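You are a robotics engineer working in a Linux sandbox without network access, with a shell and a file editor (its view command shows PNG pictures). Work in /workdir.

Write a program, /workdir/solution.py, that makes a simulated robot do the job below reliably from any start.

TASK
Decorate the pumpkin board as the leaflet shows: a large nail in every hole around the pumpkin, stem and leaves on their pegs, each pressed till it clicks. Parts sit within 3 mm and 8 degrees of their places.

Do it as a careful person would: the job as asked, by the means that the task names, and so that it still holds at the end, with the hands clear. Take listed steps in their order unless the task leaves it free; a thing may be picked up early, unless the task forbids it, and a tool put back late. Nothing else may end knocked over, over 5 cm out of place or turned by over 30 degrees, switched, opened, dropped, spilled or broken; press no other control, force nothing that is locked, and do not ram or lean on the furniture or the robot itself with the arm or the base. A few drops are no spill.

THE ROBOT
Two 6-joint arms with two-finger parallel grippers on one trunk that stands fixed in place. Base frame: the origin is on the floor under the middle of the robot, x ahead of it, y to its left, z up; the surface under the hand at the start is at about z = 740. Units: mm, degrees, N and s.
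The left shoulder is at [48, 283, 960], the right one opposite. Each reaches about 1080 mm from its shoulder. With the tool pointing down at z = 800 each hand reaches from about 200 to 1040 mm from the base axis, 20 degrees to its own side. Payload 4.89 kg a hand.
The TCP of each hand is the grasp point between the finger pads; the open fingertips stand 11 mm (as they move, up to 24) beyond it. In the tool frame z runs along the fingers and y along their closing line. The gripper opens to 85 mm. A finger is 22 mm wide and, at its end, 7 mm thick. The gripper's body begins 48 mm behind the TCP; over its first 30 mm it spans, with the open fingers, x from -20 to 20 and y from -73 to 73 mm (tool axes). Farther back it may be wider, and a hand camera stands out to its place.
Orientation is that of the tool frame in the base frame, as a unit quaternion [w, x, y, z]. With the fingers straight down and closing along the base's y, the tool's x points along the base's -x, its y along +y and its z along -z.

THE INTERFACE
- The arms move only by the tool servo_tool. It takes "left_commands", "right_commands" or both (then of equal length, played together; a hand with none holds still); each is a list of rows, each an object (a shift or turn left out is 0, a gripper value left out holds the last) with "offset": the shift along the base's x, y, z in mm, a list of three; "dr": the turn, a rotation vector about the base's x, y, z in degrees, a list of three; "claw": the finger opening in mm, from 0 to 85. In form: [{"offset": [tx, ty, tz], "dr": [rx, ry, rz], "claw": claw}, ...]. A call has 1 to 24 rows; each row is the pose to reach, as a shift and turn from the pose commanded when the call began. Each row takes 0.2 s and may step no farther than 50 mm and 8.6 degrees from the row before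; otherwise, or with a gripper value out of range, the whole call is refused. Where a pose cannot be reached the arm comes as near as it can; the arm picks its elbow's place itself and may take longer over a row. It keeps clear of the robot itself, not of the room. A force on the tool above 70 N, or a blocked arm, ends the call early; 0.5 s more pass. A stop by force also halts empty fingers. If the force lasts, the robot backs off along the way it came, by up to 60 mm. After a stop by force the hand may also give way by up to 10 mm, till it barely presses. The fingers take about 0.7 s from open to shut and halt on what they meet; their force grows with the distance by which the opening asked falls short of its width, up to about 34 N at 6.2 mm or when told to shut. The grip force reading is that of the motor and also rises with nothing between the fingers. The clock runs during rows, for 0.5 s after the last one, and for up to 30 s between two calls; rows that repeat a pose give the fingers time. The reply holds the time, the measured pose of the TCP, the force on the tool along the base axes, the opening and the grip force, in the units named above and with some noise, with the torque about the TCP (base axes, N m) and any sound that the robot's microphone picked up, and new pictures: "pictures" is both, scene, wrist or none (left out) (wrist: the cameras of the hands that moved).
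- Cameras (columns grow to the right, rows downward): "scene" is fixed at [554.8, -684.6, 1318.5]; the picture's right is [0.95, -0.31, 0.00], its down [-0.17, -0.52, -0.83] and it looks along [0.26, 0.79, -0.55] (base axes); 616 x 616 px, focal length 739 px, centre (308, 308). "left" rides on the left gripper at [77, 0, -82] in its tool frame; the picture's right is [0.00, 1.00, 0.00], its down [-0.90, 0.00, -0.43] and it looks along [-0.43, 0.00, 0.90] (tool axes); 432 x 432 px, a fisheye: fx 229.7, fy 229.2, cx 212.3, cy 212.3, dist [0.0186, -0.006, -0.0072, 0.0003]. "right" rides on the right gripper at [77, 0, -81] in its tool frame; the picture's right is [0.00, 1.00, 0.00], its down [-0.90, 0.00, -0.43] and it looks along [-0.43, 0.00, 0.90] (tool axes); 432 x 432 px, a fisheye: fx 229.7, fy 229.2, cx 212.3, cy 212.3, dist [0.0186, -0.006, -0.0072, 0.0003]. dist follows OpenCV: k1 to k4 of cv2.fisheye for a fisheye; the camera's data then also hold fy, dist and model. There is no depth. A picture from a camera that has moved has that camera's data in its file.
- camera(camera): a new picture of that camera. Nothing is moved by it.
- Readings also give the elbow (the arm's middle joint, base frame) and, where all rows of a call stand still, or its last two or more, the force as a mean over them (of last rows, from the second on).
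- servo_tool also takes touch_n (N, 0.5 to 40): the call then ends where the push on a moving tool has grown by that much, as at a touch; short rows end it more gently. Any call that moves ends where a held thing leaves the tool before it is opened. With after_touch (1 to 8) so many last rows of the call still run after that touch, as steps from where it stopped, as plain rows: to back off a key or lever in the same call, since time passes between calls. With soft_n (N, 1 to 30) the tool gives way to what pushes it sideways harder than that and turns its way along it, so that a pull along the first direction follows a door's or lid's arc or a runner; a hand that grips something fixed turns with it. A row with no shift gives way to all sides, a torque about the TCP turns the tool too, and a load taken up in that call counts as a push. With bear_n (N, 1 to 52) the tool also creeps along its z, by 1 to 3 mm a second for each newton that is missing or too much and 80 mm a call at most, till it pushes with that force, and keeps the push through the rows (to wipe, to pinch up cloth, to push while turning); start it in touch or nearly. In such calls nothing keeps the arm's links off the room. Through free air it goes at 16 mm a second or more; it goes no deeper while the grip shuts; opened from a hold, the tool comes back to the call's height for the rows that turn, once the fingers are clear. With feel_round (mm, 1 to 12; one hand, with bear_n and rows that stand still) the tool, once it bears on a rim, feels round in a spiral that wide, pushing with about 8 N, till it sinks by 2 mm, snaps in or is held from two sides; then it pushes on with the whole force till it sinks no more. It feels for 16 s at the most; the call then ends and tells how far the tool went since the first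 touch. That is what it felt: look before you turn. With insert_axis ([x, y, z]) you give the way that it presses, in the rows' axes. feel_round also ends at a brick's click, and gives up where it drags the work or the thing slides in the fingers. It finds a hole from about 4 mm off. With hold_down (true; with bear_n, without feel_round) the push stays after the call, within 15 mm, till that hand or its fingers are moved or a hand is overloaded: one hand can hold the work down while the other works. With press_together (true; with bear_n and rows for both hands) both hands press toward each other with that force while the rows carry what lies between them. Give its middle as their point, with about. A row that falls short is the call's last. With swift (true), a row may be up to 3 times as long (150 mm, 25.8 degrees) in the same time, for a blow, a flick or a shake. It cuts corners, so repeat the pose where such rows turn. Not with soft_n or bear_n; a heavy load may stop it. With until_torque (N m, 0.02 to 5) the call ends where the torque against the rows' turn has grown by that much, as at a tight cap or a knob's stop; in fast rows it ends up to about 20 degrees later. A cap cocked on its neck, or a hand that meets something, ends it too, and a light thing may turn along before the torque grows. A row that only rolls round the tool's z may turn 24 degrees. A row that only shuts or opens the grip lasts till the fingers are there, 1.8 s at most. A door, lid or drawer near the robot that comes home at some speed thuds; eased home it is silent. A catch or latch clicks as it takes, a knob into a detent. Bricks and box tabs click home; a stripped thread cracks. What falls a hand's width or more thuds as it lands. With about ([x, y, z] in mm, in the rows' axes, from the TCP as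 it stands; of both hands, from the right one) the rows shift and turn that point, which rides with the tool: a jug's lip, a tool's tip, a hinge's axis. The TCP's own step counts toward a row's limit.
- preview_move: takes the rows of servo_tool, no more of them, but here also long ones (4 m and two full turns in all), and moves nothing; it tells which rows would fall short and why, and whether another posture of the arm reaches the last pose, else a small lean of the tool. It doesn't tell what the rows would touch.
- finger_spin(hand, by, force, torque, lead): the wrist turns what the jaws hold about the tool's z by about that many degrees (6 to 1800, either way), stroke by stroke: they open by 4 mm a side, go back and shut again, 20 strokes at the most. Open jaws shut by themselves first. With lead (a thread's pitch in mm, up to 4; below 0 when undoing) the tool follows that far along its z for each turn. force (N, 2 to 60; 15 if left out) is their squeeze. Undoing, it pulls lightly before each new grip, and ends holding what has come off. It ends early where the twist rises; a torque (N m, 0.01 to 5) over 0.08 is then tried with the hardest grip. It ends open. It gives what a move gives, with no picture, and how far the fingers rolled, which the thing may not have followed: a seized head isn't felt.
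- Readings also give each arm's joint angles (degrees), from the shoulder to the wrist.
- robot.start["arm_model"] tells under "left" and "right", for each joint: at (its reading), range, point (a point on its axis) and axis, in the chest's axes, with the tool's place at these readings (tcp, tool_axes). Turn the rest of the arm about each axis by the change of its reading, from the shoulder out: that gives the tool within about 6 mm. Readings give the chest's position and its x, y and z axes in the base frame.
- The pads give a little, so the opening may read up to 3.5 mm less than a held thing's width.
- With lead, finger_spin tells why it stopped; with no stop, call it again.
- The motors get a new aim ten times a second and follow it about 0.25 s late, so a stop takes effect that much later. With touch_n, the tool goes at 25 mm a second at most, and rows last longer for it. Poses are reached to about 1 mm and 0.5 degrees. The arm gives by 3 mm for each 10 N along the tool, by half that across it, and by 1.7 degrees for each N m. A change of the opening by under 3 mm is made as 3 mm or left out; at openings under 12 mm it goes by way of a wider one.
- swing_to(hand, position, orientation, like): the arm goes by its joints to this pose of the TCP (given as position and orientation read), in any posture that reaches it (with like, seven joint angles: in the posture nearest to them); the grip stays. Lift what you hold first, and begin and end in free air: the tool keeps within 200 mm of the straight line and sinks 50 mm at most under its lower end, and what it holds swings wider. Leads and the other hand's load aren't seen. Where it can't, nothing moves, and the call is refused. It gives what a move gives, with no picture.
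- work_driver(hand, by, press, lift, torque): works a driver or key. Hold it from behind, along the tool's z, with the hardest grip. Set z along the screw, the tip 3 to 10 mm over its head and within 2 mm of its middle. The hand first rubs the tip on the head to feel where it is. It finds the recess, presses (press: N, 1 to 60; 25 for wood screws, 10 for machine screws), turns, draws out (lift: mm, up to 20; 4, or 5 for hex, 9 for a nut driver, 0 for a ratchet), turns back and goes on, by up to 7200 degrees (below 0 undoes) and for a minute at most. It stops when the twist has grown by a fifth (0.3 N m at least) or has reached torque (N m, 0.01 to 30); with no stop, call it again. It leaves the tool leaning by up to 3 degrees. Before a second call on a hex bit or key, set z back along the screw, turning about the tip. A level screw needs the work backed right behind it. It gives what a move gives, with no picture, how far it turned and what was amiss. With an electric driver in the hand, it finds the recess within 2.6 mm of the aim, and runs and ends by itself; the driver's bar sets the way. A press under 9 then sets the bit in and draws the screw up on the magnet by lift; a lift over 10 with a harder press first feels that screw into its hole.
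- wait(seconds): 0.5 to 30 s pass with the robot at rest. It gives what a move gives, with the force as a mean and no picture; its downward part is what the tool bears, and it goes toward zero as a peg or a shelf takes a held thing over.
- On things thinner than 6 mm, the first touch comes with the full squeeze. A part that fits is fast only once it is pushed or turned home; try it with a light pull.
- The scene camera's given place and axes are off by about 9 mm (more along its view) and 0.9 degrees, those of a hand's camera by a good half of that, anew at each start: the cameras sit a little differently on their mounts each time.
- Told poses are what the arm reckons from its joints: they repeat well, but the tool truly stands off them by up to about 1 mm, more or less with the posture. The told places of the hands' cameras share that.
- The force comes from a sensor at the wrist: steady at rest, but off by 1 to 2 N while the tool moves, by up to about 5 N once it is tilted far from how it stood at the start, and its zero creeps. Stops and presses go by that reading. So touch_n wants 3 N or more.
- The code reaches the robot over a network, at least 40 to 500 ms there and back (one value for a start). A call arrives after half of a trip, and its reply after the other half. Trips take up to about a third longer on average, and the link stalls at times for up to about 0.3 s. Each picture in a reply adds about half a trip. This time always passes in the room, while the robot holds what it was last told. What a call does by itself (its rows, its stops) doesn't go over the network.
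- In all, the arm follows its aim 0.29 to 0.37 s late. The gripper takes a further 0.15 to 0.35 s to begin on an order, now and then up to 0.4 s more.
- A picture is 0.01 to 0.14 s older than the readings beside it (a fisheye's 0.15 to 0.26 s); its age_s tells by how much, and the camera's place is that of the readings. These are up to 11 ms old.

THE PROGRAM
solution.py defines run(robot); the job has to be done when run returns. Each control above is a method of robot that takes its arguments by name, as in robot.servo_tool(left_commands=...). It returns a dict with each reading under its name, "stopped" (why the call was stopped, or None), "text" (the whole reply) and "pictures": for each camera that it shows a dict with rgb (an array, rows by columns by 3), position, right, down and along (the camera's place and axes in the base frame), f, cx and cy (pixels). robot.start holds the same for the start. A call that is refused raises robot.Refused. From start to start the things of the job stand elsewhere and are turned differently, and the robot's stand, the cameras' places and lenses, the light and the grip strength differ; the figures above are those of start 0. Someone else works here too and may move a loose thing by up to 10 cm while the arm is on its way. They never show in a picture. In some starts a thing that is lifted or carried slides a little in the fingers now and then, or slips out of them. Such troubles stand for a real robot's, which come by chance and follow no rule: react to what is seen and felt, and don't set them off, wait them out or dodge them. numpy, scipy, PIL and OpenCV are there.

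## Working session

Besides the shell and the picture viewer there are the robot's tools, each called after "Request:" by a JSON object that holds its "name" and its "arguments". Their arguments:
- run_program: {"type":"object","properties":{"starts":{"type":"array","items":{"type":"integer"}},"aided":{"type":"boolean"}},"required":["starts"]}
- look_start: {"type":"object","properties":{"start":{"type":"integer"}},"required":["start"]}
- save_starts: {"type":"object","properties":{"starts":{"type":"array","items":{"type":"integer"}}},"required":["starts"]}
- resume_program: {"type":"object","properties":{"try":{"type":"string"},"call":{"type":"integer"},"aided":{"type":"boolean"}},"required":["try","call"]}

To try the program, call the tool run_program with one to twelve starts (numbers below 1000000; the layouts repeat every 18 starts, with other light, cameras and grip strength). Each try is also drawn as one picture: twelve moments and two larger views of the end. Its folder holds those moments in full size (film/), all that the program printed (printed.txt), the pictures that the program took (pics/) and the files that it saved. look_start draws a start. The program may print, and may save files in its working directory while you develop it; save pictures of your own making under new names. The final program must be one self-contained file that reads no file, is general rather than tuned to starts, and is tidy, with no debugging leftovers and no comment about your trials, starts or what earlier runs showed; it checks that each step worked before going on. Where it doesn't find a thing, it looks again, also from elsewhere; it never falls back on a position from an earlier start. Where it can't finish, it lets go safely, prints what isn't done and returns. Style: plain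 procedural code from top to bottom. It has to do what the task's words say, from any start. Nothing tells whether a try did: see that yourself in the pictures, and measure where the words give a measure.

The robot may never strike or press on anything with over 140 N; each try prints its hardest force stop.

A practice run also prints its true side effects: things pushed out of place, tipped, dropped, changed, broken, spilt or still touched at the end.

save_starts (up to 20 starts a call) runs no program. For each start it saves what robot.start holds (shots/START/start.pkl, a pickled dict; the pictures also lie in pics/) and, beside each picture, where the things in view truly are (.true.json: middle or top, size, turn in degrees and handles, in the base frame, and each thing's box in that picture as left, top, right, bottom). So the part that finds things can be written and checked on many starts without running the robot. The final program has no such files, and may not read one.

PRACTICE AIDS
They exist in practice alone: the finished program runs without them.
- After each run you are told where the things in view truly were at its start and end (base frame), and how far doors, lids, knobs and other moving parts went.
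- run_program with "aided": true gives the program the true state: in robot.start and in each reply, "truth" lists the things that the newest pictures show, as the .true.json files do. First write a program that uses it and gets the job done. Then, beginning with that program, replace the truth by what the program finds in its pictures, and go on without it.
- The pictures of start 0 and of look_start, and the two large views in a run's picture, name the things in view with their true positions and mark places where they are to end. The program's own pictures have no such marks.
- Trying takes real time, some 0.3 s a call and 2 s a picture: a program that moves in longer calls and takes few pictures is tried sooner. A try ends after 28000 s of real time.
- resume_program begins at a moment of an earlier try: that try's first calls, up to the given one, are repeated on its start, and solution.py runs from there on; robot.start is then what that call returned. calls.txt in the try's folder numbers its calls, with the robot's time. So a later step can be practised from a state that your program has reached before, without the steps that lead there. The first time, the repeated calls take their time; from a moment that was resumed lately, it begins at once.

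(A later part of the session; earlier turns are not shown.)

```bash
cd /workdir; cat src/30_board.py src/40_map.py
```

```text
# ---------------------------------------------------------------- the board

PUMPKIN = PUMPKIN_MIDDLE + PUMPKIN_RADII[:, None] * along(np.arange(60) * 6.0)
PUMPKIN_NORMALS = normals_of(PUMPKIN)


def board_top(hand):
    return S['table'][hand] + BOARD_THICK


def board_template(yaw, step):
    """+1 where the board is white and -1 on the pumpkin, centred on the pumpkin."""
    half = round(125 / step)
    template = np.zeros((2 * half + 1, 2 * half + 1), np.float32)
    pose = np.array([0, 0, yaw])
    for outline, value in (((BOARD_HALF - 4) * SQUARE, 1), (PUMPKIN, -1)):
        points = placed(pose, outline - PUMPKIN_MIDDLE) / step + half
        cv2.fillPoly(template, [np.round(points * 16).astype(np.int32)], value, shift=4)
    return template


def search_board(pics, middle, half, yaws, step=3.0):
    """The pose at which the pictures look most like the board, and the correlation there."""
    points = grid(middle, half + 125, step)
    total, weight = np.zeros(points.shape[:2], np.float32), np.zeros(points.shape[:2], np.float32)
    for pic in pics:
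        surface = at_height(points, board_top(pic['hand']))
        near = (np.linalg.norm(surface - pic['place'], axis=-1) / 300).astype(np.float32) ** -8
        near *= visible(pic, surface)
        total += near * np.log(sample(pic, surface) + 10)
        weight += near
    seen = (weight > 0).astype(np.float32)
    image = total / (weight + 1e-12)
    best = (-1.0, None)
    for yaw in yaws:
        template = board_template(yaw, step)
        area = np.abs(template)
        n, t, i, ii, it = (cv2.matchTemplate(a, b, cv2.TM_CCORR) for a, b in (
            (seen, area), (seen, template), (image, area), (image * image, area), (image, template)))
        n = np.maximum(n, 1)
        spread = np.maximum(n - t * t / n, 0.25 * area.sum()) * np.maximum(ii - i * i / n, 0.01 * n)
        score = (it - i * t / n) / np.sqrt(spread)
        row, column = np.unravel_index(score.argmax(), score.shape)
        if score[row, column] > best[0]:
            centre = points[row + len(template) // 2, column + len(template) // 2]
            best = score[row, column], np.r_[placed(np.r_[centre, yaw], -PUMPKIN_MIDDLE), yaw]
    return best[1], best[0]


def edge_offsets(pic, points, normals, z, reach, layer='grey'):
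    """How far along each normal the layer rises most steeply, and by how much it rises there."""
    steps = np.arange(-reach - 2.0, reach + 2.01, 0.25)
    line = at_height(points[:, None] + steps[:, None] * normals[:, None], z)
    profile = sample(pic, line, layer, cv2.INTER_CUBIC)
    slope = ndimage.gaussian_filter1d(profile, 2.0, axis=1, order=1)
    k = 8 + slope[:, 8:-8].argmax(1)
    rows = np.arange(len(points))
    a, b, c = slope[rows, k - 1], slope[rows, k], slope[rows, k + 1]
    offset = steps[k] + 0.25 * np.clip(0.5 * (a - c) / np.minimum(a - 2 * b + c, -1e-6), -1, 1)
    rise = profile[rows, k + 8] - profile[rows, k - 8]
    return offset, np.where(visible(pic, line).all(1), rise, np.nan)


def find_ring(pic, point, reach):
    """The middle of an empty hole's ring near the point, or None."""
    step = 0.25
    r = np.linalg.norm(grid(np.zeros(2), 4.5, step), axis=-1)
    template = cv2.GaussianBlur(np.select([r < 1.7, r < 3.3], [-0.7, 1.0]).astype(np.float32), (0, 0), 2.0)
    z = board_top(pic['hand'])
    patch = at_height(grid(point, reach + 4.5, step), z)
    match = cv2.matchTemplate(sample(pic, patch, 'warm', cv2.INTER_CUBIC), template, cv2.TM_CCOEFF_NORMED)
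    row, column = np.unravel_index(match.argmax(), match.shape)
    if match[row, column] < 0.62 or min(row, column) == 0 or max(row, column) == len(match) - 1:
        return None
    around = (match[row, column - 1:column + 2], match[row - 1:row + 2, column])
    fine = np.array([0.5 * (a - c) / (a - 2 * b + c) for a, b, c in around])
    found = patch[row + len(r) // 2, column + len(r) // 2, :2] + step * fine
    return found if visible(pic, at_height(grid(found, 4, 4), z)).all() else None


def fit_board(pic, pose, empty):
    """Fits the board to one picture by the pumpkin's edge and the empty holes' rings.

    Returns the pose and the rings found, or None where the picture doesn't bear the pose out.
    """
    z = board_top(pic['hand'])
    rings = {}
    for reach in (7.0, 4.0, 2.0):
        points, normals = placed(pose, PUMPKIN), placed(np.r_[0, 0, pose[2]], PUMPKIN_NORMALS)
        offset, rise = edge_offsets(pic, points, normals, z, reach)
        good = np.nan_to_num(rise) > 25
        if good.sum() < 12:
            return None
        target = points + offset[:, None] * normals
        if reach == 2.0:
            rings = {i: find_ring(pic, placed(pose, HOLES[i]), 2.5) for i in empty}
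            rings = {i: ring for i, ring in rings.items() if ring is not None}
        start = pose

        def misfit(p):
            edges = ((placed(p, PUMPKIN) - target) * normals).sum(1)[good]
            holes = [4 * (placed(p, HOLES[i]) - ring) for i, ring in rings.items()]
            return np.concatenate([edges, *holes, 0.02 * (p - start)])

        fit = least_squares(misfit, pose, loss='cauchy' if reach < 5 else 'soft_l1', f_scale=0.8)
        pose = fit.x
    agreeing = (np.abs(fit.fun[:good.sum()]) < 1.0).sum()
    if agreeing < max(12, 0.6 * np.isfinite(rise).sum()):
        return None
    return pose, rings


def track_board(pic, pose, empty, reach=24):
    """Like fit_board, from a rougher pose."""
    fit = fit_board(pic, pose, empty)
    if fit is None or np.abs(fit[0] - pose).max() > 3:
        yaws = pose[2] + np.arange(-12, 13, 3.0)
        rough, _ = search_board([pic], placed(pose, PUMPKIN_MIDDLE), reach, yaws, 2.0)
        fit = fit_board(pic, rough, empty)
    return fit


def adjust_mount(hand, pics, pose):
    """Finds how the hand's camera sits, the table's height and the board's pose from views of the rings."""
    yaws = pose[2] + np.arange(-9, 10, 3.0)
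    poses = [search_board([pic], placed(pose, PUMPKIN_MIDDLE), 30, yaws, 2.0)[0] for pic in pics]
    for reach in (10, 6, 3):
        views = []
        for pic, guess in zip(pics, poses):
            rings = {i: find_ring(pic, placed(guess, hole), reach) for i, hole in enumerate(HOLES)}
            rings = {i: ring for i, ring in rings.items() if ring is not None}
            if len(rings) >= 3:
                seen = project(pic, at_height(np.array(list(rings.values())), board_top(hand)))
                views.append((pic, HOLES[list(rings)], seen))
        if len(views) < min(5, len(pics)):
            return None

        def misfit(x):
            gaps = [project(pic, at_height(placed(x[6:9], holes), x[9] + BOARD_THICK), x[:6]) - seen
                    for pic, holes, seen in views]
            return np.r_[np.concatenate(gaps).ravel(), 0.02 * x[:3], 0.2 * x[3:6]]

        fit = least_squares(misfit, np.r_[S['mount'][hand], pose, S['table'][hand]], loss='soft_l1', f_scale=0.3)
        S['mount'][hand], pose, S['table'][hand] = fit.x[:6], fit.x[6:9], fit.x[9]
        poses = [pose] * len(pics)
        for pic in pics:
            mask_fingers(pic)
    return pose if np.percentile(np.abs(fit.fun), 90) < 0.8 else None


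# ---------------------------------------------------------------- the table and what stands on it

CORNER, CELLS = np.array([280.0, -620.0]), (1440, 1000)
TALL, WALL = 270.0, 2000.0


def cells(step):
    """The middle of every step-th cell of the table's map, which has one cell to the mm."""
    return np.stack(np.meshgrid(np.arange(0, CELLS[1], step), np.arange(0, CELLS[0], step)), -1) + CORNER


def enlarge(layer, step):
    shift = np.array([[step, 0, 0], [0, step, 0]], np.float32)
    return cv2.warpAffine(layer.astype(np.float32), shift, CELLS[::-1], borderMode=cv2.BORDER_REPLICATE)


def lookup(layer, points):
    k = np.round(np.asarray(points)[..., :2] - CORNER).astype(int)
    return layer[np.clip(k[..., 1], 0, CELLS[0] - 1), np.clip(k[..., 0], 0, CELLS[1] - 1)]


def paint(layer, outline, value, margin=0):
    points = [np.round((outline - CORNER) * 16).astype(np.int32)]
    cv2.fillPoly(layer, points, value, shift=4)
    if margin:
        cv2.polylines(layer, points, True, value, 2 * margin, shift=4)


def grown(layer, radius):
    return cv2.dilate(layer, cv2.getStructuringElement(cv2.MORPH_ELLIPSE, (2 * radius + 1, 2 * radius + 1)))


def learn_table_hue(hand, pics):
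    """The table is the bluest large thing in view; all hues are measured from it."""
    hues = np.concatenate([pic['hue'][::4, ::4][pic['clear'][::4, ::4] > 0] for pic in pics])
    S['table hue'][hand] = np.median(hues[hues.sum(1) < np.median(hues.sum(1))], 0)


def hue_at(pic, points):
    return sample(pic, points, 'hue') - S['table hue'][pic['hand']]


def view_weight(pic, points):
    """Near views from straight above count most."""
    distance = np.linalg.norm(points - pic['place'], axis=-1)
    return visible(pic, points) * (distance / 200) ** -4 * (np.abs(pic['place'][2] - points[..., 2]) / distance) ** 6


def hue_mosaic(pics, points, height):
    total, weight = np.zeros(points.shape[:-1] + (2,)), np.zeros(points.shape[:-1])
    for pic in pics:
        near = np.linalg.norm(points - pic['place'][:2], axis=-1) < 1.5 * (pic['place'][2] - S['table'][pic['hand']])
        if near.any():
            surface = at_height(points, S['table'][pic['hand']] + height)[near]
            w = view_weight(pic, surface) ** 2
            total[near] += w[:, None] * hue_at(pic, surface)
            weight[near] += w
    return (total / (weight[..., None] + 1e-30)).astype(np.float32), weight > 0


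def carve(pics, bare, step):
    """For each cell, the height from which on some view shows the bare table behind it."""
    points = cells(step)
    covered = (lookup(bare, points) == 0) & (lookup(grown(bare, 120), points) > 0)
    levels = np.r_[np.arange(4, 60, 6.0), np.arange(64, TALL, 12.0)]
    column = np.repeat(points[covered][:, None], len(levels), 1)
    free = np.zeros(column.shape[:2], bool)
    open_table = cv2.erode(bare, np.ones((5, 5)))
    for pic in pics:
        table = S['table'][pic['hand']]
        near = np.linalg.norm(column[:, 0] - pic['place'][:2], axis=1) < 420
        spots = at_height(column[near], table + levels)
        drop = pic['place'][2] - spots[..., 2:]
        behind = pic['place'] + (spots - pic['place']) * (pic['place'][2] - table) / np.maximum(drop, 1)
        free[near] |= (visible(pic, spots) & (drop[..., 0] > 20) & (lookup(open_table, behind) > 0)
                       & (hue_at(pic, spots).sum(-1) < 0.05))
    free = free[:, :-2] & free[:, 1:-1] & free[:, 2:]
    heights = np.where(lookup(bare, points) > 0, 0, TALL).astype(np.float32)
    heights[covered] = np.where(free.any(1), levels[free.argmax(1)], TALL)
    tall = grown(np.where(heights > 80, cv2.medianBlur(heights, 3), 0), 4)
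    return enlarge(np.where(heights > 0, np.maximum(heights, tall), 0), step)


def match_outline(likeness, allowed, points, outline, yaws):
    """Where the outline best encloses the likeness, within the allowed cells: pose and score."""
    inside, outside = (likeness * allowed).astype(np.float32), likeness.astype(np.float32)
    step = points[0, 1, 0] - points[0, 0, 0]
    half = int(np.linalg.norm(outline, axis=1).max() / step) + 6
    best = (np.zeros(3), -1.0)
    for yaw in yaws:
        body = np.zeros((2 * half + 1, 2 * half + 1), np.float32)
        corners = placed(np.array([0, 0, yaw]), outline) / step + half
        cv2.fillPoly(body, [np.round(corners * 16).astype(np.int32)], 1, shift=4)
        band = grown(body, round(8 / step)) - body
        body = cv2.erode(body, np.ones((2, 2)))
        score = cv2.filter2D(inside, -1, body / body.sum()) - cv2.filter2D(outside, -1, band / band.sum())
        row, column = np.unravel_index(score.argmax(), score.shape)
        if score[row, column] > best[1]:
            best = np.r_[points[row, column], yaw], score[row, column]
    return best


def edge_points(outline, spacing):
    """Points along the sides of an anticlockwise outline, with their outward normals."""
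    points, normals = [], []
    for a, b in zip(outline, np.roll(outline, -1, 0)):
        length = np.linalg.norm(b - a)
        n = max(1, round(length / spacing))
        points += [a + (b - a) * (k + 0.5) / n for k in range(n)]
        normals += [np.array([b[1] - a[1], a[0] - b[0]]) / length] * n
    return np.array(points), np.array(normals)


def fit_outline(pics, outline, pose, foot, thick, spacing, reaches=(4.0, 2.5, 1.5)):
    """Fits a flat coloured thing's silhouette; returns the pose and the share of its edge that agrees."""
    points, normals = edge_points(outline, spacing)
    for pic in pics:
        red, green, blue = np.moveaxis(pic['rgb'], -1, 0)
        balance = np.exp(S['table hue'][pic['hand']])
        pic['pale'] = blue * balance[1] - (green + red / balance[0]) / 2
    for reach in reaches:
        where, out = placed(pose, points), placed(np.r_[0, 0, pose[2]], normals)
        targets, in_view = [], 0
        for pic in pics:
            facing = ((pic['place'][:2] - where) * out).sum(1) > 0
            z = S['table'][pic['hand']] + foot + np.where(facing, 0, thick)
            offset, rise = edge_offsets(pic, where, out, z[:, None], reach, 'pale')
            in_view += np.isfinite(rise).sum()
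            good = np.flatnonzero(np.nan_to_num(rise) > 4)
            targets.append((good, where[good] + offset[good, None] * out[good], np.where(facing[good], 0.6, 1.0)))
        index, target, weight = (np.concatenate(column) for column in zip(*targets))
        if len(index) < 8:
            return pose, 0.0
        start = pose
        fit = least_squares(lambda p: np.r_[weight * ((placed(p, points[index]) - target) * out[index]).sum(1),
                                            0.05 * (p - start)], pose, loss='cauchy', f_scale=0.25 * reach)
        pose = fit.x
    return pose, (np.abs(fit.fun[:-3]) < 0.8).sum() / in_view


def find_blocks(pics, heights):
    """The flat wooden blocks, which are as thick as the board."""
    points = cells(3)
    hue, _ = hue_mosaic(pics, points, BOARD_THICK)
    wood, allowed = np.clip(hue.sum(-1) / 0.1 - 1.2, 0, 1), lookup(heights, points) < 130
    blocks = []
    for _ in range(4):
        pose, score = match_outline(wood, allowed, points, BLOCK, np.arange(0, 180, 6.0))
        if score < 0.45:
            break
        near = sorted(pics, key=lambda pic: np.linalg.norm(pic['place'][:2] - pose[:2]))[:8]
        pose, agreement = fit_outline(near, BLOCK, pose, 0, BOARD_THICK, 8, (6.0, 3.0, 2.0))
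        if agreement > 0.5:
            blocks.append(pose)
        allowed &= np.linalg.norm(points - pose[:2], axis=-1) > 60
    return blocks


def map_table(pics):
    """Maps the table's extent, the blocks, and the height of everything that isn't part of the job."""
    hue, seen = hue_mosaic(pics, cells(2), 0)
    covered = ((cv2.GaussianBlur(hue.sum(-1), (0, 0), 1) > 0.06) | ~seen).astype(np.uint8)
    covered = enlarge(cv2.morphologyEx(covered, cv2.MORPH_OPEN, np.ones((4, 4))), 2)
    labels, _ = ndimage.label(covered < 0.5)
    bare = (labels == 1 + np.bincount(labels.ravel())[1:].argmax()).astype(np.uint8)
    paint(bare, placed(S['board'], BOARD_HALF * SQUARE), 0)
    heights = carve(pics, bare, 4)
    S['blocks'] = find_blocks(pics, heights)
    for pose, outline in [(S['board'], BOARD_HALF * SQUARE)] + [(pose, BLOCK) for pose in S['blocks']]:
        paint(heights, placed(pose, outline), 0, 22)
    rows, columns = np.nonzero(cv2.erode(bare, np.ones((15, 15))))
    S['extent'] = CORNER + [columns.min() - 7, rows.min() - 7], CORNER + [columns.max() + 7, rows.max() + 7]
    heights[:, :columns.min() + 20] = 0
    heights[rows.max() + 12:] = heights[:, columns.max() + 12:] = WALL
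    S['others'] = heights
    S['foreign'] = cv2.morphologyEx((heights > 0).astype(np.uint8), cv2.MORPH_OPEN,
                                    cv2.getStructuringElement(cv2.MORPH_ELLIPSE, (55, 55)))


def supports(margin=0):
    """The height of the flat surface under each cell: the table, the board or a block."""
    layer = np.zeros(CELLS, np.float32)
    for pose, outline in [(S['board'], BOARD_HALF * SQUARE)] + [(pose, BLOCK) for pose in S['blocks']]:
        paint(layer, placed(pose, outline), BOARD_THICK, margin)
    return layer
```

```bash
cd /workdir; cat src/50_things.py
```

```text
# ---------------------------------------------------------------- finding the parts and the nails

def part_outline(name):
    """The part's outline, anticlockwise, about its hole and in the axes that it has on the board."""
    if name == 'stem':
        return STEM_CORNERS - PEGS[name]
    base, tip = LEAF_ENDS[name] - PEGS[name]
    spine = np.linspace(base, tip, len(LEAF_HALF_WIDTHS))
    across = LEAF_HALF_WIDTHS[:, None] * along(heading_of(tip - base) + 90)
    return np.r_[spine - across, (spine + across)[-2:0:-1]]


def part_likeness(name, hue):
    red, yellow = hue[..., 0], hue[..., 1]
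    if name == 'yellow leaf':
        return np.clip((yellow - 0.55) / 0.2, 0, 1) * (red > 0.08) * (red < 0.5)
    if name == 'green leaf':
        return np.clip((yellow - 0.12) / 0.15, 0, 1) * (red < 0.03)
    return np.clip((red + yellow - 0.1) / 0.12, 0, 1) * (red > 0.4 * yellow) * (red < 0.6)


def find_part(name, pics, points):
    """The part as a dict of its pose and the height that it lies on, or None."""
    flat = supports()
    support = lookup(flat, points)
    hue, _ = hue_mosaic(pics, points, support + PART_THICK)
    blocks = np.zeros(CELLS, np.float32)
    for pose in S['blocks']:
        paint(blocks, placed(pose, BLOCK), 1, 4)
    likeness = part_likeness(name, hue) * ((lookup(blocks, points) == 0) | (name != 'stem'))
    allowed = lookup(S['foreign'], points) == 0
    outline = part_outline(name)
    for _ in range(3):
        pose, score = match_outline(likeness, allowed, points, outline, np.arange(0, 360, 8.0))
        if score < 0.45:
            return None
        foot = float(lookup(flat, placed(pose, outline.mean(0))))
        near = sorted(pics, key=lambda pic: -view_weight(pic, at_height(pose, S['table'][pic['hand']])))[:3]
        fits = [fit_outline(near, outline, start, foot, PART_THICK, 3) for start in part_starts(name, pose)]
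        fitted, agreement = max(fits, key=lambda fit: fit[1])
        if agreement > 0.45:
            return dict(name=name, pose=fitted, foot=foot, agreement=agreement, score=score)
        allowed &= np.linalg.norm(points - placed(pose, outline.mean(0)), axis=-1) > 20
    return None


def part_starts(name, pose):
    """The pose itself and, since a leaf looks much the same both ways round, its reverse."""
    middle = part_outline(name).mean(0)
    reverse = np.r_[placed(pose, 2 * middle), pose[2] + 180]
    return [pose] if name == 'stem' else [pose, reverse]


def surface_kinds():
    """Labels each cell by the even ground that a lying nail would show against; 0 where there is none."""
    kinds = (grown(S['others'], 5) < 12).astype(np.uint8)
    kinds[:, :int(S['extent'][0][0] - CORNER[0]) + 25] = 0
    board = S['board']
    for pose, outline, kind in [(board, BOARD_HALF * SQUARE, 2)] + [(pose, BLOCK, 4) for pose in S['blocks']]:
        paint(kinds, placed(pose, outline), 0, 2 if kind == 2 else 1)
        paint(kinds, placed(pose, outline - 3 * np.sign(outline)), kind)
    paint(kinds, placed(board, PUMPKIN), 0, 3)
    paint(kinds, placed(board, PUMPKIN - 3 * PUMPKIN_NORMALS), 3)
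    for hole in HOLES:
        paint(kinds, placed(board, hole + 4 * SQUARE), 0)
    for name, peg in PEGS.items():
        paint(kinds, placed(board, peg + part_outline(name)), 0, 5)
    return kinds


def relief(pics, points, step, kinds, flat):
    """Fine light and dark marks at the points (x, y, height over the table), and where they are seen."""
    total, weight = np.zeros(points.shape[:2], np.float32), np.zeros(points.shape[:2], np.float32)
    for pic in pics:
        table = S['table'][pic['hand']]
        near = np.abs(points[..., :2] - pic['place'][:2]).max(-1) < 1.1 * (pic['place'][2] - table)
        if not near.any():
            continue
        window = ndimage.find_objects(near.astype(int))[0]
        spots = points[window] + table * UP
        sight = (pic['place'] - spots) / (pic['place'][2] - spots[..., 2:])
        rise = points[window][..., 2:]
        kind = lookup(kinds, spots)
        ground = lookup(flat, spots)
        usable = visible(pic, spots) & (lookup(kinds, spots - sight * (rise - ground[..., None])) == kind)
        usable &= lookup(flat, spots + sight * np.maximum(BOARD_THICK + 1.5 - rise, 0)) <= ground
        usable &= (hue_at(pic, spots).sum(-1) < 0.3) | (kind == 4)
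        level = np.log(np.maximum(sample(pic, spots, 'grey', cv2.INTER_CUBIC), 0) + 25)
        marks = np.zeros_like(level)
        for value in np.unique(kind[kind > 0]):
            mask = (usable & (kind == value)).astype(np.float32)
            around, share = (cv2.GaussianBlur(a, (0, 0), 6 / step) for a in (level * mask, mask))
            marks += mask * (level - around / (share + 1e-6))
        w = view_weight(pic, spots) * usable * (kind > 0)
        total[window] += w * marks
        weight[window] += w
    return total / np.maximum(weight, 0.03), (weight > 0.015).astype(np.float32)


def shifted(image, step, s, t=0.0):
    """The image as it is s mm along its rows and t mm down its columns from each pixel."""
    shift = np.array([[1, 0, -s / step], [0, 1, -t / step]], np.float32)
    return cv2.warpAffine(image, shift, image.shape[::-1])


def ridges(marks, step, length):
    """How much brighter than both its sides a streak of this length along the rows is."""
    line = cv2.GaussianBlur(marks, (0, 0), sigmaX=0.3 * length / step, sigmaY=0.5 / step)
    return line - np.maximum(shifted(line, step, 0, 3.2), shifted(line, step, 0, -3.2))


def shank_strength(marks, step):
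    """How well a streak of a nail's length, and no longer, lies along the rows about each pixel."""
    ridge = ridges(marks, step, 9)
    pieces = np.array([shifted(ridge, step, s) for s in (-11, -4, 4, 11)])
    beyond = np.maximum(shifted(ridge, step, -28), 0) + np.maximum(shifted(ridge, step, 28), 0)
    return 0.5 * (pieces.min(0) + pieces.mean(0)) - 0.35 * beyond


PATCH = grid(np.zeros(2), 40, 0.5)[60:-60]


def nail_looks():
    """A lying nail's shank, head, cast shadow and halo over PATCH, for light from all round."""
    def drawn(outline, blur):
        image = np.zeros(PATCH.shape[:2], np.float32)
        corners = (outline - [HEAD_BACK, 0] - PATCH[0, 0]) * 8 - 0.5
        large = cv2.fillPoly(cv2.resize(image, None, fx=4, fy=4), [np.round(corners + 2).astype(np.int32)], 1)
        return cv2.GaussianBlur(cv2.resize(large, image.shape[::-1], interpolation=cv2.INTER_AREA), (0, 0), 2 * blur)

    shank = np.array([(0, -1.3), (NAIL_LENGTH - 3, -1.3), (NAIL_LENGTH, 0), (NAIL_LENGTH - 3, 1.3), (0, 1.3)])
    heights = HEAD_RADIUS - shank[:, :1] * np.tan(np.radians(NAIL_SLOPE))
    rim = HEAD_RADIUS * along(np.arange(0, 360, 20.0))
    body, head = drawn(shank, 0.6), drawn(SQUARE * [0.8, 5.2], 0.6)
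    aside = 1 - np.clip(body + head, 0, 1)
    halo = -(drawn(shank * [1, 2], 2.5) * np.linspace(1.3, 0, PATCH.shape[1]) + drawn(rim, 2.5)) * aside
    looks = []
    for light in [length * along(bearing) for length in (0.5, 1.0) for bearing in range(0, 360, 30)]:
        disc = (HEAD_RADIUS + rim[:, :1]) * light + rim * [0, 1] + np.sign(rim[:, :1] * light[0]) * [0.7, 0]
        cast = np.maximum(drawn(shank * [1, 1.3] + heights * light, 1.0), drawn(disc, 1.0))
        looks.append([body, head, -cast * aside, halo])
    return np.array(looks, np.float32)


NAIL_LOOKS = nail_looks()


def nail_patch(pics, pose, foot, ground, slope):
    height = foot + np.clip(3.4 - PATCH[..., 0] * np.tan(np.radians(slope)), 1.2, HEAD_RADIUS)
    return relief(pics, at_height(placed(pose, PATCH), height), 0.5, *ground)


def straighten(marks, pose):
    """Moves the pose onto the streak that the patch shows."""
    s, t = np.arange(-15, 15.1, 3.0), np.arange(-3, 3.1, 0.5)
    ridge = np.maximum(ridges(marks, 0.5, 5), 0)[np.ix_(20 + (2 * t).astype(int), 80 + (2 * s).astype(int))]
    share = np.maximum(ridge - 0.5 * ridge.max(0), 0) + 1e-9
    slope, offset = np.polyfit(s, t @ share / share.sum(0), 1, w=np.sqrt(ridge.max(0) + 1e-3))
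    return np.r_[placed(pose, [0, offset]), pose[2] + np.degrees(np.arctan(slope))]


def slide_to_head(marks, seen, pose):
    """Moves the pose along the streak to where a nail explains most of what endless stripes would not."""
    shifts, shares = np.arange(-16, 17, 2), []
    looks = NAIL_LOOKS[..., 16:-24]
    for shift in shifts:
        window = np.s_[:, 16 + shift:PATCH.shape[1] - 24 + shift]
        w = seen[window]
        data, model = (w * (a - (w * a).sum(-1, keepdims=True) / (w.sum(-1, keepdims=True) + 1e-6))
                       for a in (np.clip(marks[window], -0.3, 0.3), looks))
        data, model = data.ravel(), model.reshape(len(looks), 4, -1)
        overlap = model @ data
        amounts = np.linalg.solve(model @ model.transpose(0, 2, 1) + np.diag([0.5, 4, 2, 20]), overlap[..., None])[..., 0]
        explained = (amounts * overlap).sum(1) * (amounts[:, 2] + amounts[:, 3] > 0)
        shares.append(explained.max() / (data @ data + 0.012 ** 2 * len(data)))
    k = int(np.clip(np.argmax(shares), 1, len(shifts) - 2))
    a, b, c = shares[k - 1:k + 2]
    shift = shifts[k] / 2 + np.clip(0.5 * (a - c) / min(a - 2 * b + c, -1e-9), -1, 1)
    return np.r_[placed(pose, [shift, 0]), pose[2]], max(shares)


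def fit_lying_nail(pics, pose, foot, ground):
    """Refines a nail's pose, finds which end is the head and scores it."""
    light = polarity(ground[0], pose)
    pose = straighten(light * nail_patch(pics, pose, foot, ground, 0)[0], pose)
    fits = []
    for start in (pose, pose + [0, 0, 180]):
        marks, seen = nail_patch(pics, start, foot, ground, NAIL_SLOPE)
        fits.append(slide_to_head(marks, seen, start))
    pose = max(fits, key=lambda fit: fit[1])[0]
    pose = straighten(light * nail_patch(pics, pose, foot, ground, NAIL_SLOPE)[0], pose)
    marks, seen = nail_patch(pics, pose, foot, ground, NAIL_SLOPE)
    pose, share = slide_to_head(marks, seen, pose)
    strength = shank_strength(light * marks, 0.5)[19:22, 76:85].max()
    return dict(name='nail', pose=pose, foot=foot, standing=False, score=share * np.clip(strength / 0.04, 0, 1),
                doubt=min(fits[0][1], fits[1][1]) / (max(fits[0][1], fits[1][1]) + 1e-9), strength=strength)


def polarity(kinds, points):
    """A nail shows light on the table and the pumpkin, dark on white and on wood."""
    return np.where(np.isin(lookup(kinds, points), (2, 4)), -1, 1).astype(np.float32)


def find_lying_nails(pics, points, least=0.25):
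    """The lying nails as dicts of pose (middle, heading from head to tip), foot and score, the surest first."""
    ground = surface_kinds(), supports(1)
    marks = relief(pics, at_height(points, lookup(ground[1], points) + 3.4), 1.0, *ground)[0] * polarity(ground[0], points)
    size = int(np.hypot(*marks.shape))
    middle = (points[0, 0] + points[-1, -1]) / 2
    peaks = []
    for heading in np.arange(0, 180, 6.0):
        frame = np.r_[placed(np.r_[middle, heading], [-size / 2, -size / 2]), heading]
        back = np.c_[along(heading), along(heading + 90), frame[:2] - points[0, 0]]
        turned = cv2.warpAffine(marks, back, (size, size), flags=cv2.INTER_LINEAR | cv2.WARP_INVERSE_MAP)
        score = shank_strength(turned, 1.0)
        for row, column in np.argwhere((score == cv2.dilate(score, np.ones((7, 21)))) & (score > 0.015)):
            peaks.append((score[row, column], np.r_[placed(frame, [column, row]), heading]))
    nails, tried = [], []
    for _, pose in sorted(peaks, key=lambda peak: -peak[0]):
        if len(tried) < 80 and not any(same_nail(pose, other) for other in tried):
            tried.append(pose)
            near = sorted(pics, key=lambda pic: -view_weight(pic, at_height(pose, S['table'][pic['hand']])))
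            nails.append(fit_lying_nail(near[:8], pose, float(lookup(ground[1], pose)), ground))
    nails = sorted((nail for nail in nails if nail['score'] > least), key=lambda nail: -nail['score'])
    return [nail for k, nail in enumerate(nails) if not any(same_nail(nail['pose'], other['pose']) for other in nails[:k])]


def same_nail(a, b):
    gap = placed(np.r_[0, 0, -b[2]], a[:2] - b[:2])
    return abs(gap[0]) < 26 and abs(gap[1]) < 4 or np.linalg.norm(gap) < 8


def find_standing_nails(pics):
    """Nails that stand in a block: their heads hide the wood in every view."""
    nails = []
    r = np.linalg.norm(grid(np.zeros(2), 9, 0.5), axis=-1)
    disc, ring = ((mask / mask.sum()).astype(np.float32) for mask in (r < HEAD_RADIUS - 0.5, (r > 6.5) & (r < 9)))
    for pose in S['blocks']:
        local = grid(np.zeros(2), 76, 0.5)[76:-76]
        points = placed(pose, local)
        total, weight = np.zeros(local.shape[:2]), np.zeros(local.shape[:2])
        for pic in pics:
            top = board_top(pic['hand'])
            spots = at_height(points, top + NAIL_STANDS)
            behind = pic['place'] + (spots - pic['place']) * (pic['place'][2] - top) / (pic['place'][2] - spots[..., 2:])
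            inside = np.abs(placed(np.r_[0, 0, -pose[2]], behind[..., :2] - pose[:2])) < BLOCK[2] - 2
            w = view_weight(pic, spots) * inside.all(-1)
            total += w * np.clip(hue_at(pic, spots).sum(-1) / 0.18 - 0.7, 0, 1)
            weight += w
        wood = np.where(weight > 0.01, total / (weight + 1e-9), 1).astype(np.float32)
        score = cv2.filter2D(wood, -1, ring) - cv2.filter2D(wood, -1, disc)
        for row, column in np.argwhere((score == ndimage.maximum_filter(score, 25)) & (score > 0.55)):
            nails.append(dict(name='nail', pose=np.r_[points[row, column], 0], standing=True, foot=BOARD_THICK,
                              score=score[row, column]))
    return nails
```

```bash
cd /workdir/dev; cat lib.py kin.py e8.py off.py mk.sh p8.sh; sed -n 1,60p vis.py
```

```text
import numpy as np, cv2, time, pickle, os
from scipy.spatial.transform import Rotation as Rot
np.set_printoptions(precision=2, suppress=True, linewidth=200)
S = {}
DOWN = np.diag([-1.0, 1.0, -1.0])
def rotv(v): return Rot.from_rotvec(np.asarray(v, float), degrees=True).as_matrix()
def rz(a): return rotv([0, 0, a])
def ry(a): return rotv([0, a, 0])
def ori(yaw, tilt=0.0):
    "tilt>0: camera side goes up"
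    return rz(yaw) @ ry(tilt) @ DOWN
def init(robot):
    S['robot'] = robot; S['r'] = robot.start; S['log'] = []
def pose(h, r=None):
    r = r or S['r']
    q = r[h + '_orientation']
    return np.array(r[h + '_position'], float), Rot.from_quat([q[1], q[2], q[3], q[0]]).as_matrix()
def call(name, **kw):
    r = getattr(S['robot'], name)(**kw)
    if 'left_position' in r: S['r'] = r
    return r
def rows_to(h, p, R=None, claw=None, step=40.0, astep=7.0, n=None):
    p0, R0 = pose(h)
    d = np.asarray(p, float) - p0
    w = np.zeros(3) if R is None else Rot.from_matrix(R @ R0.T).as_rotvec(degrees=True)
    n = n or max(1, int(np.ceil(max(np.linalg.norm(d) / step, np.linalg.norm(w) / astep))))
    return d, w, n
def move(h, p, R=None, claw=None, step=40.0, astep=7.0, hold=0, **kw):
    while True:
        d, w, n = rows_to(h, p, R, claw, step, astep)
        m = min(n, 24 - hold)
        rows = [dict(offset=(d * (i + 1) / n).tolist(), dr=(w * (i + 1) / n).tolist()) for i in range(m)]
        if claw is not None:
            for x in rows: x['claw'] = float(claw)
        if m == n: rows += [rows[-1]] * hold
        r = call('servo_tool', **{h + '_commands': rows}, **kw)
        if r['stopped']: print('stopped', r['stopped'])
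        if m == n or r['stopped']: return r
        if np.linalg.norm(rows_to(h, p, R)[0]) > np.linalg.norm(d) - 1 and np.linalg.norm(rows_to(h, p, R)[1]) > np.linalg.norm(w) - 1: return r
def grip(h, w, n=1):
    return call('servo_tool', **{h + '_commands': [dict(claw=float(w))] * n})
def snap(c, tag=''):
    r = call('camera', camera=c)
    pic = dict(r['pictures'][c]); pic['cam'] = c; pic['tag'] = tag
    pic['state'] = {k: v for k, v in S['r'].items() if k not in ('pictures', 'arm_model')}
    pic['truth'] = r.get('truth')
    S['log'].append(pic)
    return pic
def dump():
    pickle.dump(S['log'], open('log.pkl', 'wb'))
def show(h, tag=''):
    r = S['r']; p, R = pose(h)
    snd = [l for l in r['text'].split('\n') if not l.startswith(('left_', 'right_', 'chest', 'time'))]
    print(tag, 't', r['time'], p, 'F', r[h + '_wrist_force'], 'M', r[h + '_moment'], 'open', r[h + '_opening'], r[h + '_gripper_force'], snd)
def joints(h, p, R):
    "elbow stretch (mm), wrist bend and wrist roll (deg), heading of arm"
    s = 1 if h == 'left' else -1
    z = R[:, 2]
    w = np.asarray(p, float) - 241.8 * z - [60, 420 * s, 960]
    r = np.hypot(w[0], w[1])
    phi = np.arctan2(w[1], w[0]) + s * np.arcsin(min(1, 134 / r))
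    u = np.array([np.cos(phi), np.sin(phi), 0]); v = np.array([-u[1], u[0], 0])
    b = np.cross(z, v); b /= np.linalg.norm(b)
    k = w - 100 * b
    roll = np.degrees(np.arctan2(R[:, 0] @ np.cross(z, -b), -R[:, 0] @ b))
    return np.hypot(k @ u, k[2]), np.degrees(np.arcsin(z @ v)), roll, np.degrees(phi)
def angles(h):
    p, R = pose(h)
    yaw = np.degrees(np.arctan2(-R[0, 1], R[1, 1]))
    phi = joints(h, p, R)[3]
    yaw = (yaw - phi + 180) % 360 - 180 + phi
    z = rz(-yaw) @ R[:, 2]
    return yaw, np.degrees(np.arctan2(-z[0], -z[2]))
CMD = {}
def cmd(h):
    if h not in CMD: CMD[h] = (pose(h)[0], *angles(h))
    return CMD[h]
def go(h, p, yaw=None, tilt=None, claw=None, step=40.0, hold=0, point=(0, 0, 0), **kw):
    p0, y0, t0 = cmd(h)
    yaw = y0 if yaw is None else yaw; tilt = t0 if tilt is None else tilt
    point = np.array(point, float); a = p0 + ori(y0, t0) @ point; p = np.array(p, float)
    n = max(1, int(np.ceil(max(np.linalg.norm(p - a) / step, np.hypot(yaw - y0, tilt - t0) / 8))))
    way = []
    for f in list(np.arange(1, n + 1) / n) + [1] * hold:
        y, t = y0 + f * (yaw - y0), t0 + f * (tilt - t0)
        way.append((a + f * (p - a) - ori(y, t) @ point, y, t))
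    for i in range(0, len(way), 24):
        p0, y0, t0 = cmd(h); R0 = ori(y0, t0)
        rows = [dict(offset=(q - p0).tolist(), dr=Rot.from_matrix(ori(y, t) @ R0.T).as_rotvec(degrees=True).tolist()) for q, y, t in way[i:i + 24]]
        if claw is not None:
            for x in rows: x['claw'] = float(claw)
        r = call('servo_tool', **{h + '_commands': rows}, **kw)
        CMD[h] = way[i:i + 24][-1]
        if r['stopped'] or 'stopped in row' in r['text'] or 'out of reach' in r['text']:
            CMD[h] = (pose(h)[0], *CMD[h][1:]); return r
    return r
def show(h, tag=''):
    r = S['r']; p, R = pose(h)
    snd = [l[:230] for l in r['text'].split('\n') if not l.startswith(('left_', 'right_', 'chest', 'time')) and 'joints allow' not in l]
    e = Rot.from_matrix(R @ ori(*cmd(h)[1:]).T).as_rotvec(degrees=True)
    print(tag, r['time'], p, 'e', p - cmd(h)[0], e, 'F', r[h + '_wrist_force'], 'o', r[h + '_opening'], r[h + '_gripper_force'], *snd)
def run(robot):
    init(robot)
    B=[t for t in robot.start['truth'] if 'board' in t['name']][0]['centre']
    def look(h,p,yaw,tilt,tag):
        p=np.array(p,float)
        while joints(h,p,ori(yaw,tilt))[0]>808: p[0]-=5
        r=go(h,p,yaw,tilt,hold=1,step=48)
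        if 'out of reach' in r['text'] or r['stopped']: show(h,tag)
        snap(h,tag)
    def park(h): go(h,[420,370 if h=='left' else -370,1000],0,0)
    park('left')
    for h,s,ys in (('right',-1,(-280,-50)),('left',1,(350,130))):
        for x,y,yaw in ((650,ys[0],0),(650,ys[1],0),(850,ys[1],0),(850,ys[0],0),(900,ys[0]-50,-140)): look(h,[x,y,1010],yaw,0,'high')
        park(h)
    for h,s,ys in (('right',-1,(-300,-165,-30)),('left',1,(390,250,110))):
        for dx,dy,z,yaw,tilt in ((10,0,930,0,0),(20,0,845,0,0),(-40,0,860,70,-25),(-20,60,860,120,10),(0,-40,860,-70,-20),(-30,-20,860,-110,15)):
            look(h,[B[0]+dx,B[1]+s*dy,z],s*yaw,tilt,'cal')
        for x,yy in ((600,ys),(760,ys[::-1]),(900,ys)):
            for y in yy: look(h,[x,y,885],0,0,'survey')
        for y in ys[::-1]: look(h,[900,y-50,900],-140,0,'survey')
        go(h,[700,300*s,1000],0,0); park(h)
    snap('scene','scene')
    S['log'].append(dict(tag='start',truth=robot.start['truth'],cam='none'))
    dump()
# offline helpers
import glob,pickle,sys,time
for f in sorted(glob.glob('/workdir/src/[0-8]*.py')): exec(compile(open(f).read(),f,'exec'))
np.set_printoptions(precision=2, suppress=True, linewidth=200)
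def pose_of(st,h):
    q=st[h+'_orientation']; return np.array(st[h+'_position'],float),Rotation.from_quat([q[1],q[2],q[3],q[0]]).as_matrix()
def run_of(s): return f'010_start{s}' if s<9 else f'011_start{s}'
def load(run,cal=None):
    S['mount']={h:np.zeros(6) for h in HANDS}; S['table']={h:740.0 for h in HANDS}
    if cal: S['mount'],S['table'],S['board']=cal
    L=pickle.load(open(f'/workdir/runs/{run}/log.pkl','rb')); pics=[]; things=[]
    for p in L:
        for t in p.get('truth') or []:
            if not any(u['name']==t['name'] and np.linalg.norm(np.subtract(u['centre'],t['centre']))<2 for u in things): things.append(t)
        if p['cam'] in HANDS:
            q=prepare(p,p['cam'],*pose_of(p['state'],p['cam']),p['state'][p['cam']+'_opening']); q['tag']=p['tag']; pics.append(q)
    return pics,things
def mont(ims,cols,out='/workdir/v/a.png',size=None):
    ims=[np.clip(i,0,255).astype(np.uint8) for i in ims]
    ims=[np.dstack([i]*3) if i.ndim==2 else i[:,:,::-1] for i in ims]
    if size: ims=[cv2.resize(i,size if isinstance(size,tuple) else (size,size),interpolation=cv2.INTER_CUBIC) for i in ims]
    while len(ims)%cols: ims.append(np.zeros_like(ims[0]))
    cv2.imwrite(out,np.vstack([np.hstack(ims[i:i+cols]) for i in range(0,len(ims),cols)]))
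#!/bin/bash
cd /workdir/dev; cat "$@" > /workdir/solution.py
cd /workdir; export OMP_NUM_THREADS=1; (python3 dev/t8.py 0,1,2,3,4,5,6,7,8 $1 > /tmp/a.txt 2>&1 &  python3 dev/t8.py 9,10,11,12,13,14,15,16,17 $1 > /tmp/b.txt 2>&1; wait); cat /tmp/a.txt /tmp/b.txt
def cam_of(pic):
    "camera centre and axes (columns right, down, along)"
    if 'C' in pic: return pic['C'], pic['A']
    A = np.array([pic['right'], pic['down'], pic['along']], float).T
    u, _, vt = np.linalg.svd(A)
    return np.array(pic['position'], float), u @ vt
def lens(pic, q):
    if pic.get('model') != 'fisheye':
        z = np.maximum(q[..., 2], 1e-6)
        return np.stack([pic['cx'] + pic['f'] * q[..., 0] / z, pic['cy'] + pic['f'] * q[..., 1] / z], -1)
    r = np.hypot(q[..., 0], q[..., 1]) + 1e-9
    t = np.arctan2(r, q[..., 2]); k = pic['dist']; t2 = t * t
    s = t * (1 + t2 * (k[0] + t2 * (k[1] + t2 * (k[2] + t2 * k[3])))) / r
    return np.stack([pic['cx'] + pic['f'] * s * q[..., 0], pic['cy'] + pic['fy'] * s * q[..., 1]], -1)
def project(pic, P):
    C, A = cam_of(pic)
    return lens(pic, (np.asarray(P, float) - C) @ A)
def rays(pic, uv):
    uv = np.asarray(uv, float)
    x = (uv[..., 0] - pic['cx']) / pic['f']; y = (uv[..., 1] - pic['cy']) / pic.get('fy', pic['f'])
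    if pic.get('model') != 'fisheye':
        d = np.stack([x, y, np.ones_like(x)], -1); d /= np.linalg.norm(d, axis=-1, keepdims=True)
    else:
        r = np.hypot(x, y) + 1e-9; t = r.copy(); k = pic['dist']
        for _ in range(8):
            t2 = t * t; t = r / (1 + t2 * (k[0] + t2 * (k[1] + t2 * (k[2] + t2 * k[3]))))
        d = np.stack([np.sin(t) * x / r, np.sin(t) * y / r, np.cos(t)], -1)
    return d @ cam_of(pic)[1].T
def on_plane(pic, uv, z):
    C = cam_of(pic)[0]; d = rays(pic, uv)
    return C + d * ((z - C[2]) / d[..., 2])[..., None]
def sample(pic, P, img=None, interp=cv2.INTER_CUBIC):
    uv = project(pic, P).astype(np.float32)
    return cv2.remap(pic['rgb'] if img is None else img, uv[..., 0], uv[..., 1], interp)
def grid(c, half, res, z, yaw=0):
    a = np.arange(-half, half + res / 2, res)
    X, Y = np.meshgrid(a, -a)
    return np.stack([X, Y, 0 * X], -1) @ rz(yaw).T + [c[0], c[1], z]
```

View /workdir/start0/pics/000_scene.png

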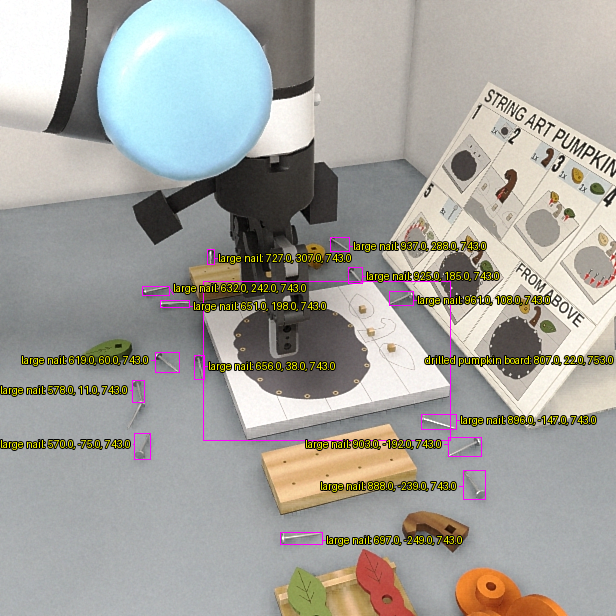

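```bash
cd /workdir/dev; cat e3.py e4.py e5.py e6.py e7.py; cat t8.py; ls ../runs; ls ../shots/0 ../shots/0/pics
```

```text
def down(h, dz, n=3.0, step=1.0, **kw):
    k=int(np.ceil(abs(dz)/step)); k=min(k,24)
    return call('servo_tool', **{h+'_commands':[dict(offset=[0,0,-dz*(i+1)/k]) for i in range(k)]}, touch_n=n, **kw)
def run(robot):
    init(robot); h='right'
    move(h,[540,-130,800],ori(0))
    for w in (0,8,14,25,40,60):
        move(h,[540,-130,772],ori(0),claw=w,hold=3); r=down(h,18); show(h,'touch%d'%w)
    grip(h,0)
    for t in (25,-25,50):
        R=ori(0,t); c=np.array([-11*np.sign(t),0,24])
        move(h,[540,-130,790],R); move(h,np.array([540,-130,747])-R@c,R,hold=2); r=down(h,14); show(h,'tilt%d'%t); print('corner z',(pose(h)[0]+pose(h)[1]@c))
        move(h,[540,-130,790],R)
    snap('scene')
    move(h,[560,-100,800],ori(0),claw=22)
    hd=np.array([580.5,-50.2,745.5]); R=ori(-66.3)
    move(h,hd+[0,0,50],R,hold=1); snap(h,'above')
    move(h,hd+[0,0,19.5],R,hold=1); snap(h,'at'); grip(h,0); show(h,'head grip'); snap(h,'grip')
    move(h,hd+[0,0,60],R,hold=1); show(h,'lifted'); snap(h,'lifted')
    move(h,hd+[0,0,20],R,hold=1); show(h,'down'); grip(h,22); move(h,hd+[0,0,80],R,hold=1);
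    hd=np.array([589.8,18.5,745.5]); n=rz(-42)@[1,0,0]
    R=ori(138,50); c=np.array([-11,0,24]); P=hd+n*15; P[2]=740.5
    move(h,P-R@c+[0,0,50],R,claw=14); move(h,P-R@c+[0,0,5],R,hold=1); snap(h,'above'); move(h,P-R@c,R,hold=1); show(h,'at'); grip(h,0); show(h,'shank grip'); snap(h,'grip')
    move(h,P-R@c+[0,0,60],R,hold=1); show(h,'lifted'); snap(h,'lifted')
    move(h,[700,-20,830],ori(40,-34),hold=1); show(h,'turned'); snap(h,'turned')
    move('left',[690,160,850],ori(-90,-35)); snap('left','look'); snap('scene')
    dump()
def run(robot):
    init(robot); h='right'
    go(h,[560,-60,800],0,0,claw=20); show(h,'arrive')
    for k in range(3): call('wait',seconds=0.5); show(h,'wait')
    for d in (.2,.2,.2,.2,-.2,-.2,-.2,-.2,1,-1):
        go(h,cmd(h)[0]+[d,0,0],hold=1); show(h,'dx%.1f'%d)
    hd=np.array([589.8,18.5,745.5]); n=rz(-42)@[1,0,0]
    g=np.array([-6.5,0,20.0])
    go(h,hd+[0,0,50],138,50,point=g); show(h,'above')
    go(h,hd+[0,0,1.0],point=g,hold=2,step=15); show(h,'at'); snap(h,'at')
    grip(h,0); show(h,'grip'); snap(h,'grip')
    go(h,hd+[0,0,70],point=g,hold=1); show(h,'lifted'); snap(h,'lifted')
    go(h,[715.8,11.0,758+38+5],25,-34,point=g,hold=2); show(h,'over'); snap(h,'over')
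    go('left',[700,130,830],-90,-40); snap('left','side'); snap('scene')
    dump()
def run(robot):
    init(robot); h='right'
    g=np.array([-6.5,0,20.0])
    H=np.array([715.8,11.0,758+38.])
    def head(): return pose(h)[0]+pose(h)[1]@g
    def rep(t): print(t,S['r']['time'],rz(-25)@(head()-H),S['r']['right_wrist_force'],S['r']['right_opening'],[l[:400] for l in S['r']['text'].split('\n') if not l.startswith(('left','right_','time','chest','right joints'))])
    go(h,H+[0,0,5],25,-34,point=g,hold=2)
    for o in [(2.5,0),(0,-2.5)]:
        oo=rz(25)@[o[0],o[1],0]
        go(h,H+oo+[0,0,3],point=g,hold=2); rep('pre')
        call('servo_tool',right_commands=[{}]*2,bear_n=4,feel_round=4,insert_axis=[0,0,-1]); rep('feel'); CMD.clear()
        snap(h,str(o)); snap('left','side')
        go(h,head()+[0,0,14],point=g,step=4); rep('up')
    go(h,H+[0,0,3],25,-34,point=g,hold=2)
    for z in range(-2,-30,-2):
        r=go(h,H+[0,0,z],point=g,hold=2); rep(z)
        if r['right_wrist_force'][2]>45: break
    snap(h,'deep'); snap('left','side')
    print(r.keys())
    dump()
def run(robot):
    init(robot)
    def rep(h,t,g,H): print(t,S['r']['time'],pose(h)[0]+pose(h)[1]@g-H,S['r'][h+'_wrist_force'],S['r'][h+'_opening'],[l[:300] for l in S['r']['text'].split('\n') if not l.startswith(('left_','right_','time','chest','right joints','left joints'))])
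    # name hand hole yaw_part peg grip_local yaw_local tilt opening
    for name,h,hole,py,peg,gl,yl,tilt,w in [('stem','right',(889.9,-135.6),164.6-360,(883.4,25.5),(0,8),90,-15,36),
            ('yellow','left',(903.8,225.65),72.5,(892.3,78.4),(-7,1.2),-9.5,-15,46),
            ('green','left',(647.5,304.35),-168,(895.4,-14.6),(7,1.6),13.2,-25,46)]:
        p0=cmd(h)
        R=ori(py+yl,tilt); P=np.r_[hole,0]+rz(py)@[gl[0],gl[1],0]
        P[2]=741+11*abs(np.sin(np.radians(tilt)))
        tcp=P-R@[0,0,24.4]; g=R.T@(np.r_[hole,740]-tcp)
        print(name,np.array(joints(h,tcp,R)))
        if name=='green': py+=0
        go(h,tcp+[0,0,80],py+yl,tilt,claw=w); go(h,tcp,hold=1,step=25); snap(h,'at'); grip(h,0); rep(h,'grip',g,np.r_[hole,740]); snap(h,'grip')
        go(h,tcp+[0,0,70]); H=np.r_[peg,758]
        go(h,H+[0,0,50],-90+yl,point=g); go(h,H+[0,0,13],point=g,hold=2,step=20); rep(h,'over',g,H); snap(h,'over')
        go(h,H+[0,0,0],point=g,step=0.7,touch_n=3); rep(h,'touch',g,H); snap(h,'touch')
        call('servo_tool',**{h+'_commands':[{}]*2},bear_n=15,feel_round=3,insert_axis=[0,0,-1]); rep(h,'feel',g,H); CMD[h]=(pose(h)[0],*angles(h)); snap(h,'feel')
        grip(h,w); go(h,pose(h)[0]+[0,0,40]); snap(h,'after'); go(h,pose(h)[0]+[0,0,60]); go(h,*p0)
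    dump()
def run(robot):
    init(robot)
    B=[t for t in robot.start['truth'] if 'board' in t['name']][0]['centre']
    def look(h,p,yaw,tilt,tag):
        p=np.array(p,float); s=1 if h=='left' else -1
        while joints(h,p,ori(yaw,tilt))[0]>808: p[0]-=5
        r=go(h,p,yaw,tilt,hold=1,step=48)
        if 'out of reach' in r['text'] or r['stopped']: show(h,tag)
        snap(h,tag)
    go('left',[560,450,980])
    for h,s,ys in (('right',-1,(-280,-130,20)),('left',1,(460,320,170))):
        for x,yy in ((600,ys),(760,ys[::-1]),(900,ys)):
            for y in yy: look(h,[x,y,885],0,0,'survey')
        for y in ys[::-1]: look(h,[900,y+s*50,900],s*140,0,'survey')
        for dx,dy,z,yaw,tilt in ((-20,60,850,120,10),(-40,0,860,70,-25),(10,0,930,0,0),(20,0,835,0,0),(0,-40,860,-70,-20),(-30,-20,860,-110,15)):
            look(h,[B[0]+dx,B[1]+s*dy,z],s*yaw,tilt,'cal')
        go(h,[560,450*s,980],0,0)
    snap('scene','scene')
    S['log'].append(dict(tag='start',truth=robot.start['truth'],cam='none'))
    dump()
exec(open('/workdir/dev/off.py').read())
import os
cal=pickle.load(open('/workdir/dev/cal.pkl','rb'))
NM={'stem':'curly stem','yellow leaf':'thick yellow leaf','green leaf':'thick green leaf'}
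for s in map(int,sys.argv[1].split(',')):
    pics,things=load(run_of(s),cal[s]); S['table hue']={}
    for h in HANDS: learn_table_hue(h,[p for p in pics if p['hand']==h])
    fn=f'/workdir/dev/map{s}.pkl'
    if os.path.exists(fn): S.update(pickle.load(open(fn,'rb')))
    else:
        map_table(pics); pickle.dump({k:S[k] for k in ('mount','table','board','table hue','blocks','extent','others','foreign')},open(fn,'wb'))
    t0=time.time(); out=[]; parts={}; old=pickle.load(open(f'/workdir/dev/things{s}.pkl','rb'))[0] if len(sys.argv)>2 else None
    for n in PEGS:
        p=old[n] if old else find_part(n,pics,cells(2)); parts[n]=p
        T=[t for t in things if t['name']==NM[n]]
        if p is None: out.append(n+' NONE'); continue
        paint(S['others'],placed(p['pose'],part_outline(n)),0,14)
        w=placed(p['pose'],part_outline(n).mean(0))
        out.append(f"{n[0]} {p['score']:.2f}/{p['agreement']:.2f}"+(f" d{np.linalg.norm(w-T[0]['centre'][:2]):.0f} y{wrap(p['pose'][2]-T[0]['yaw']):.0f}" if T else ''))
    t1=time.time()
    N=find_lying_nails(pics,cells(1)[200:1240,100:900],0.1); St=find_standing_nails(pics); t2=time.time()
    T=[t for t in things if t['name']=='large nail']; good=[]; dbt=[]; bad=[]; err=[]
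    for n in N:
        d=[np.linalg.norm(n['pose'][:2]-t['centre'][:2]) for t in T]; k=np.argmin(d)
        if d[k]<5: good.append(n['score']); dbt.append(n['doubt']); err.append(placed(np.r_[0,0,-n['pose'][2]],n['pose'][:2]-T[k]['centre'][:2])); T[k]['hit']=1
        else: bad.append((round(float(n['score']),2),*n['pose'][:2].round().astype(int).tolist()))
    err=np.array(err)
    print(s,*([] if old else [len(S['blocks']),*out]),f'| {len(good)} low',np.sort(good)[:3],'doubt',np.sort(dbt)[-2:],'err',err.mean(0),err.std(0),abs(err).max(0),'other',bad[:3],'missed',[t['centre'] for t in T if 'hit' not in t],'st',[(n['pose'][:2].round(1).tolist(),round(float(n['score']),2)) for n in St],f'{t1-t0:.0f}s {t2-t1:.0f}s',flush=True)
    pickle.dump((parts,N,St),open(f'/workdir/dev/things{s}.pkl','wb'))
002_start7
003_start7
004_start7
005_start7
006_start7
007_start7
008_start7
009_start7
010_start0
010_start1
010_start2
010_start3
010_start4
010_start5
010_start6
010_start7
010_start8
011_start10
011_start11
011_start12
011_start13
011_start14
011_start15
011_start16
011_start17
011_start9
../shots/0:
pics
start.pkl

../shots/0/pics:
000_left.json
000_left.png
000_left.true.json
000_right.json
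000_right.png
000_right.true.json
000_scene.json
000_scene.png
000_scene.true.json
```

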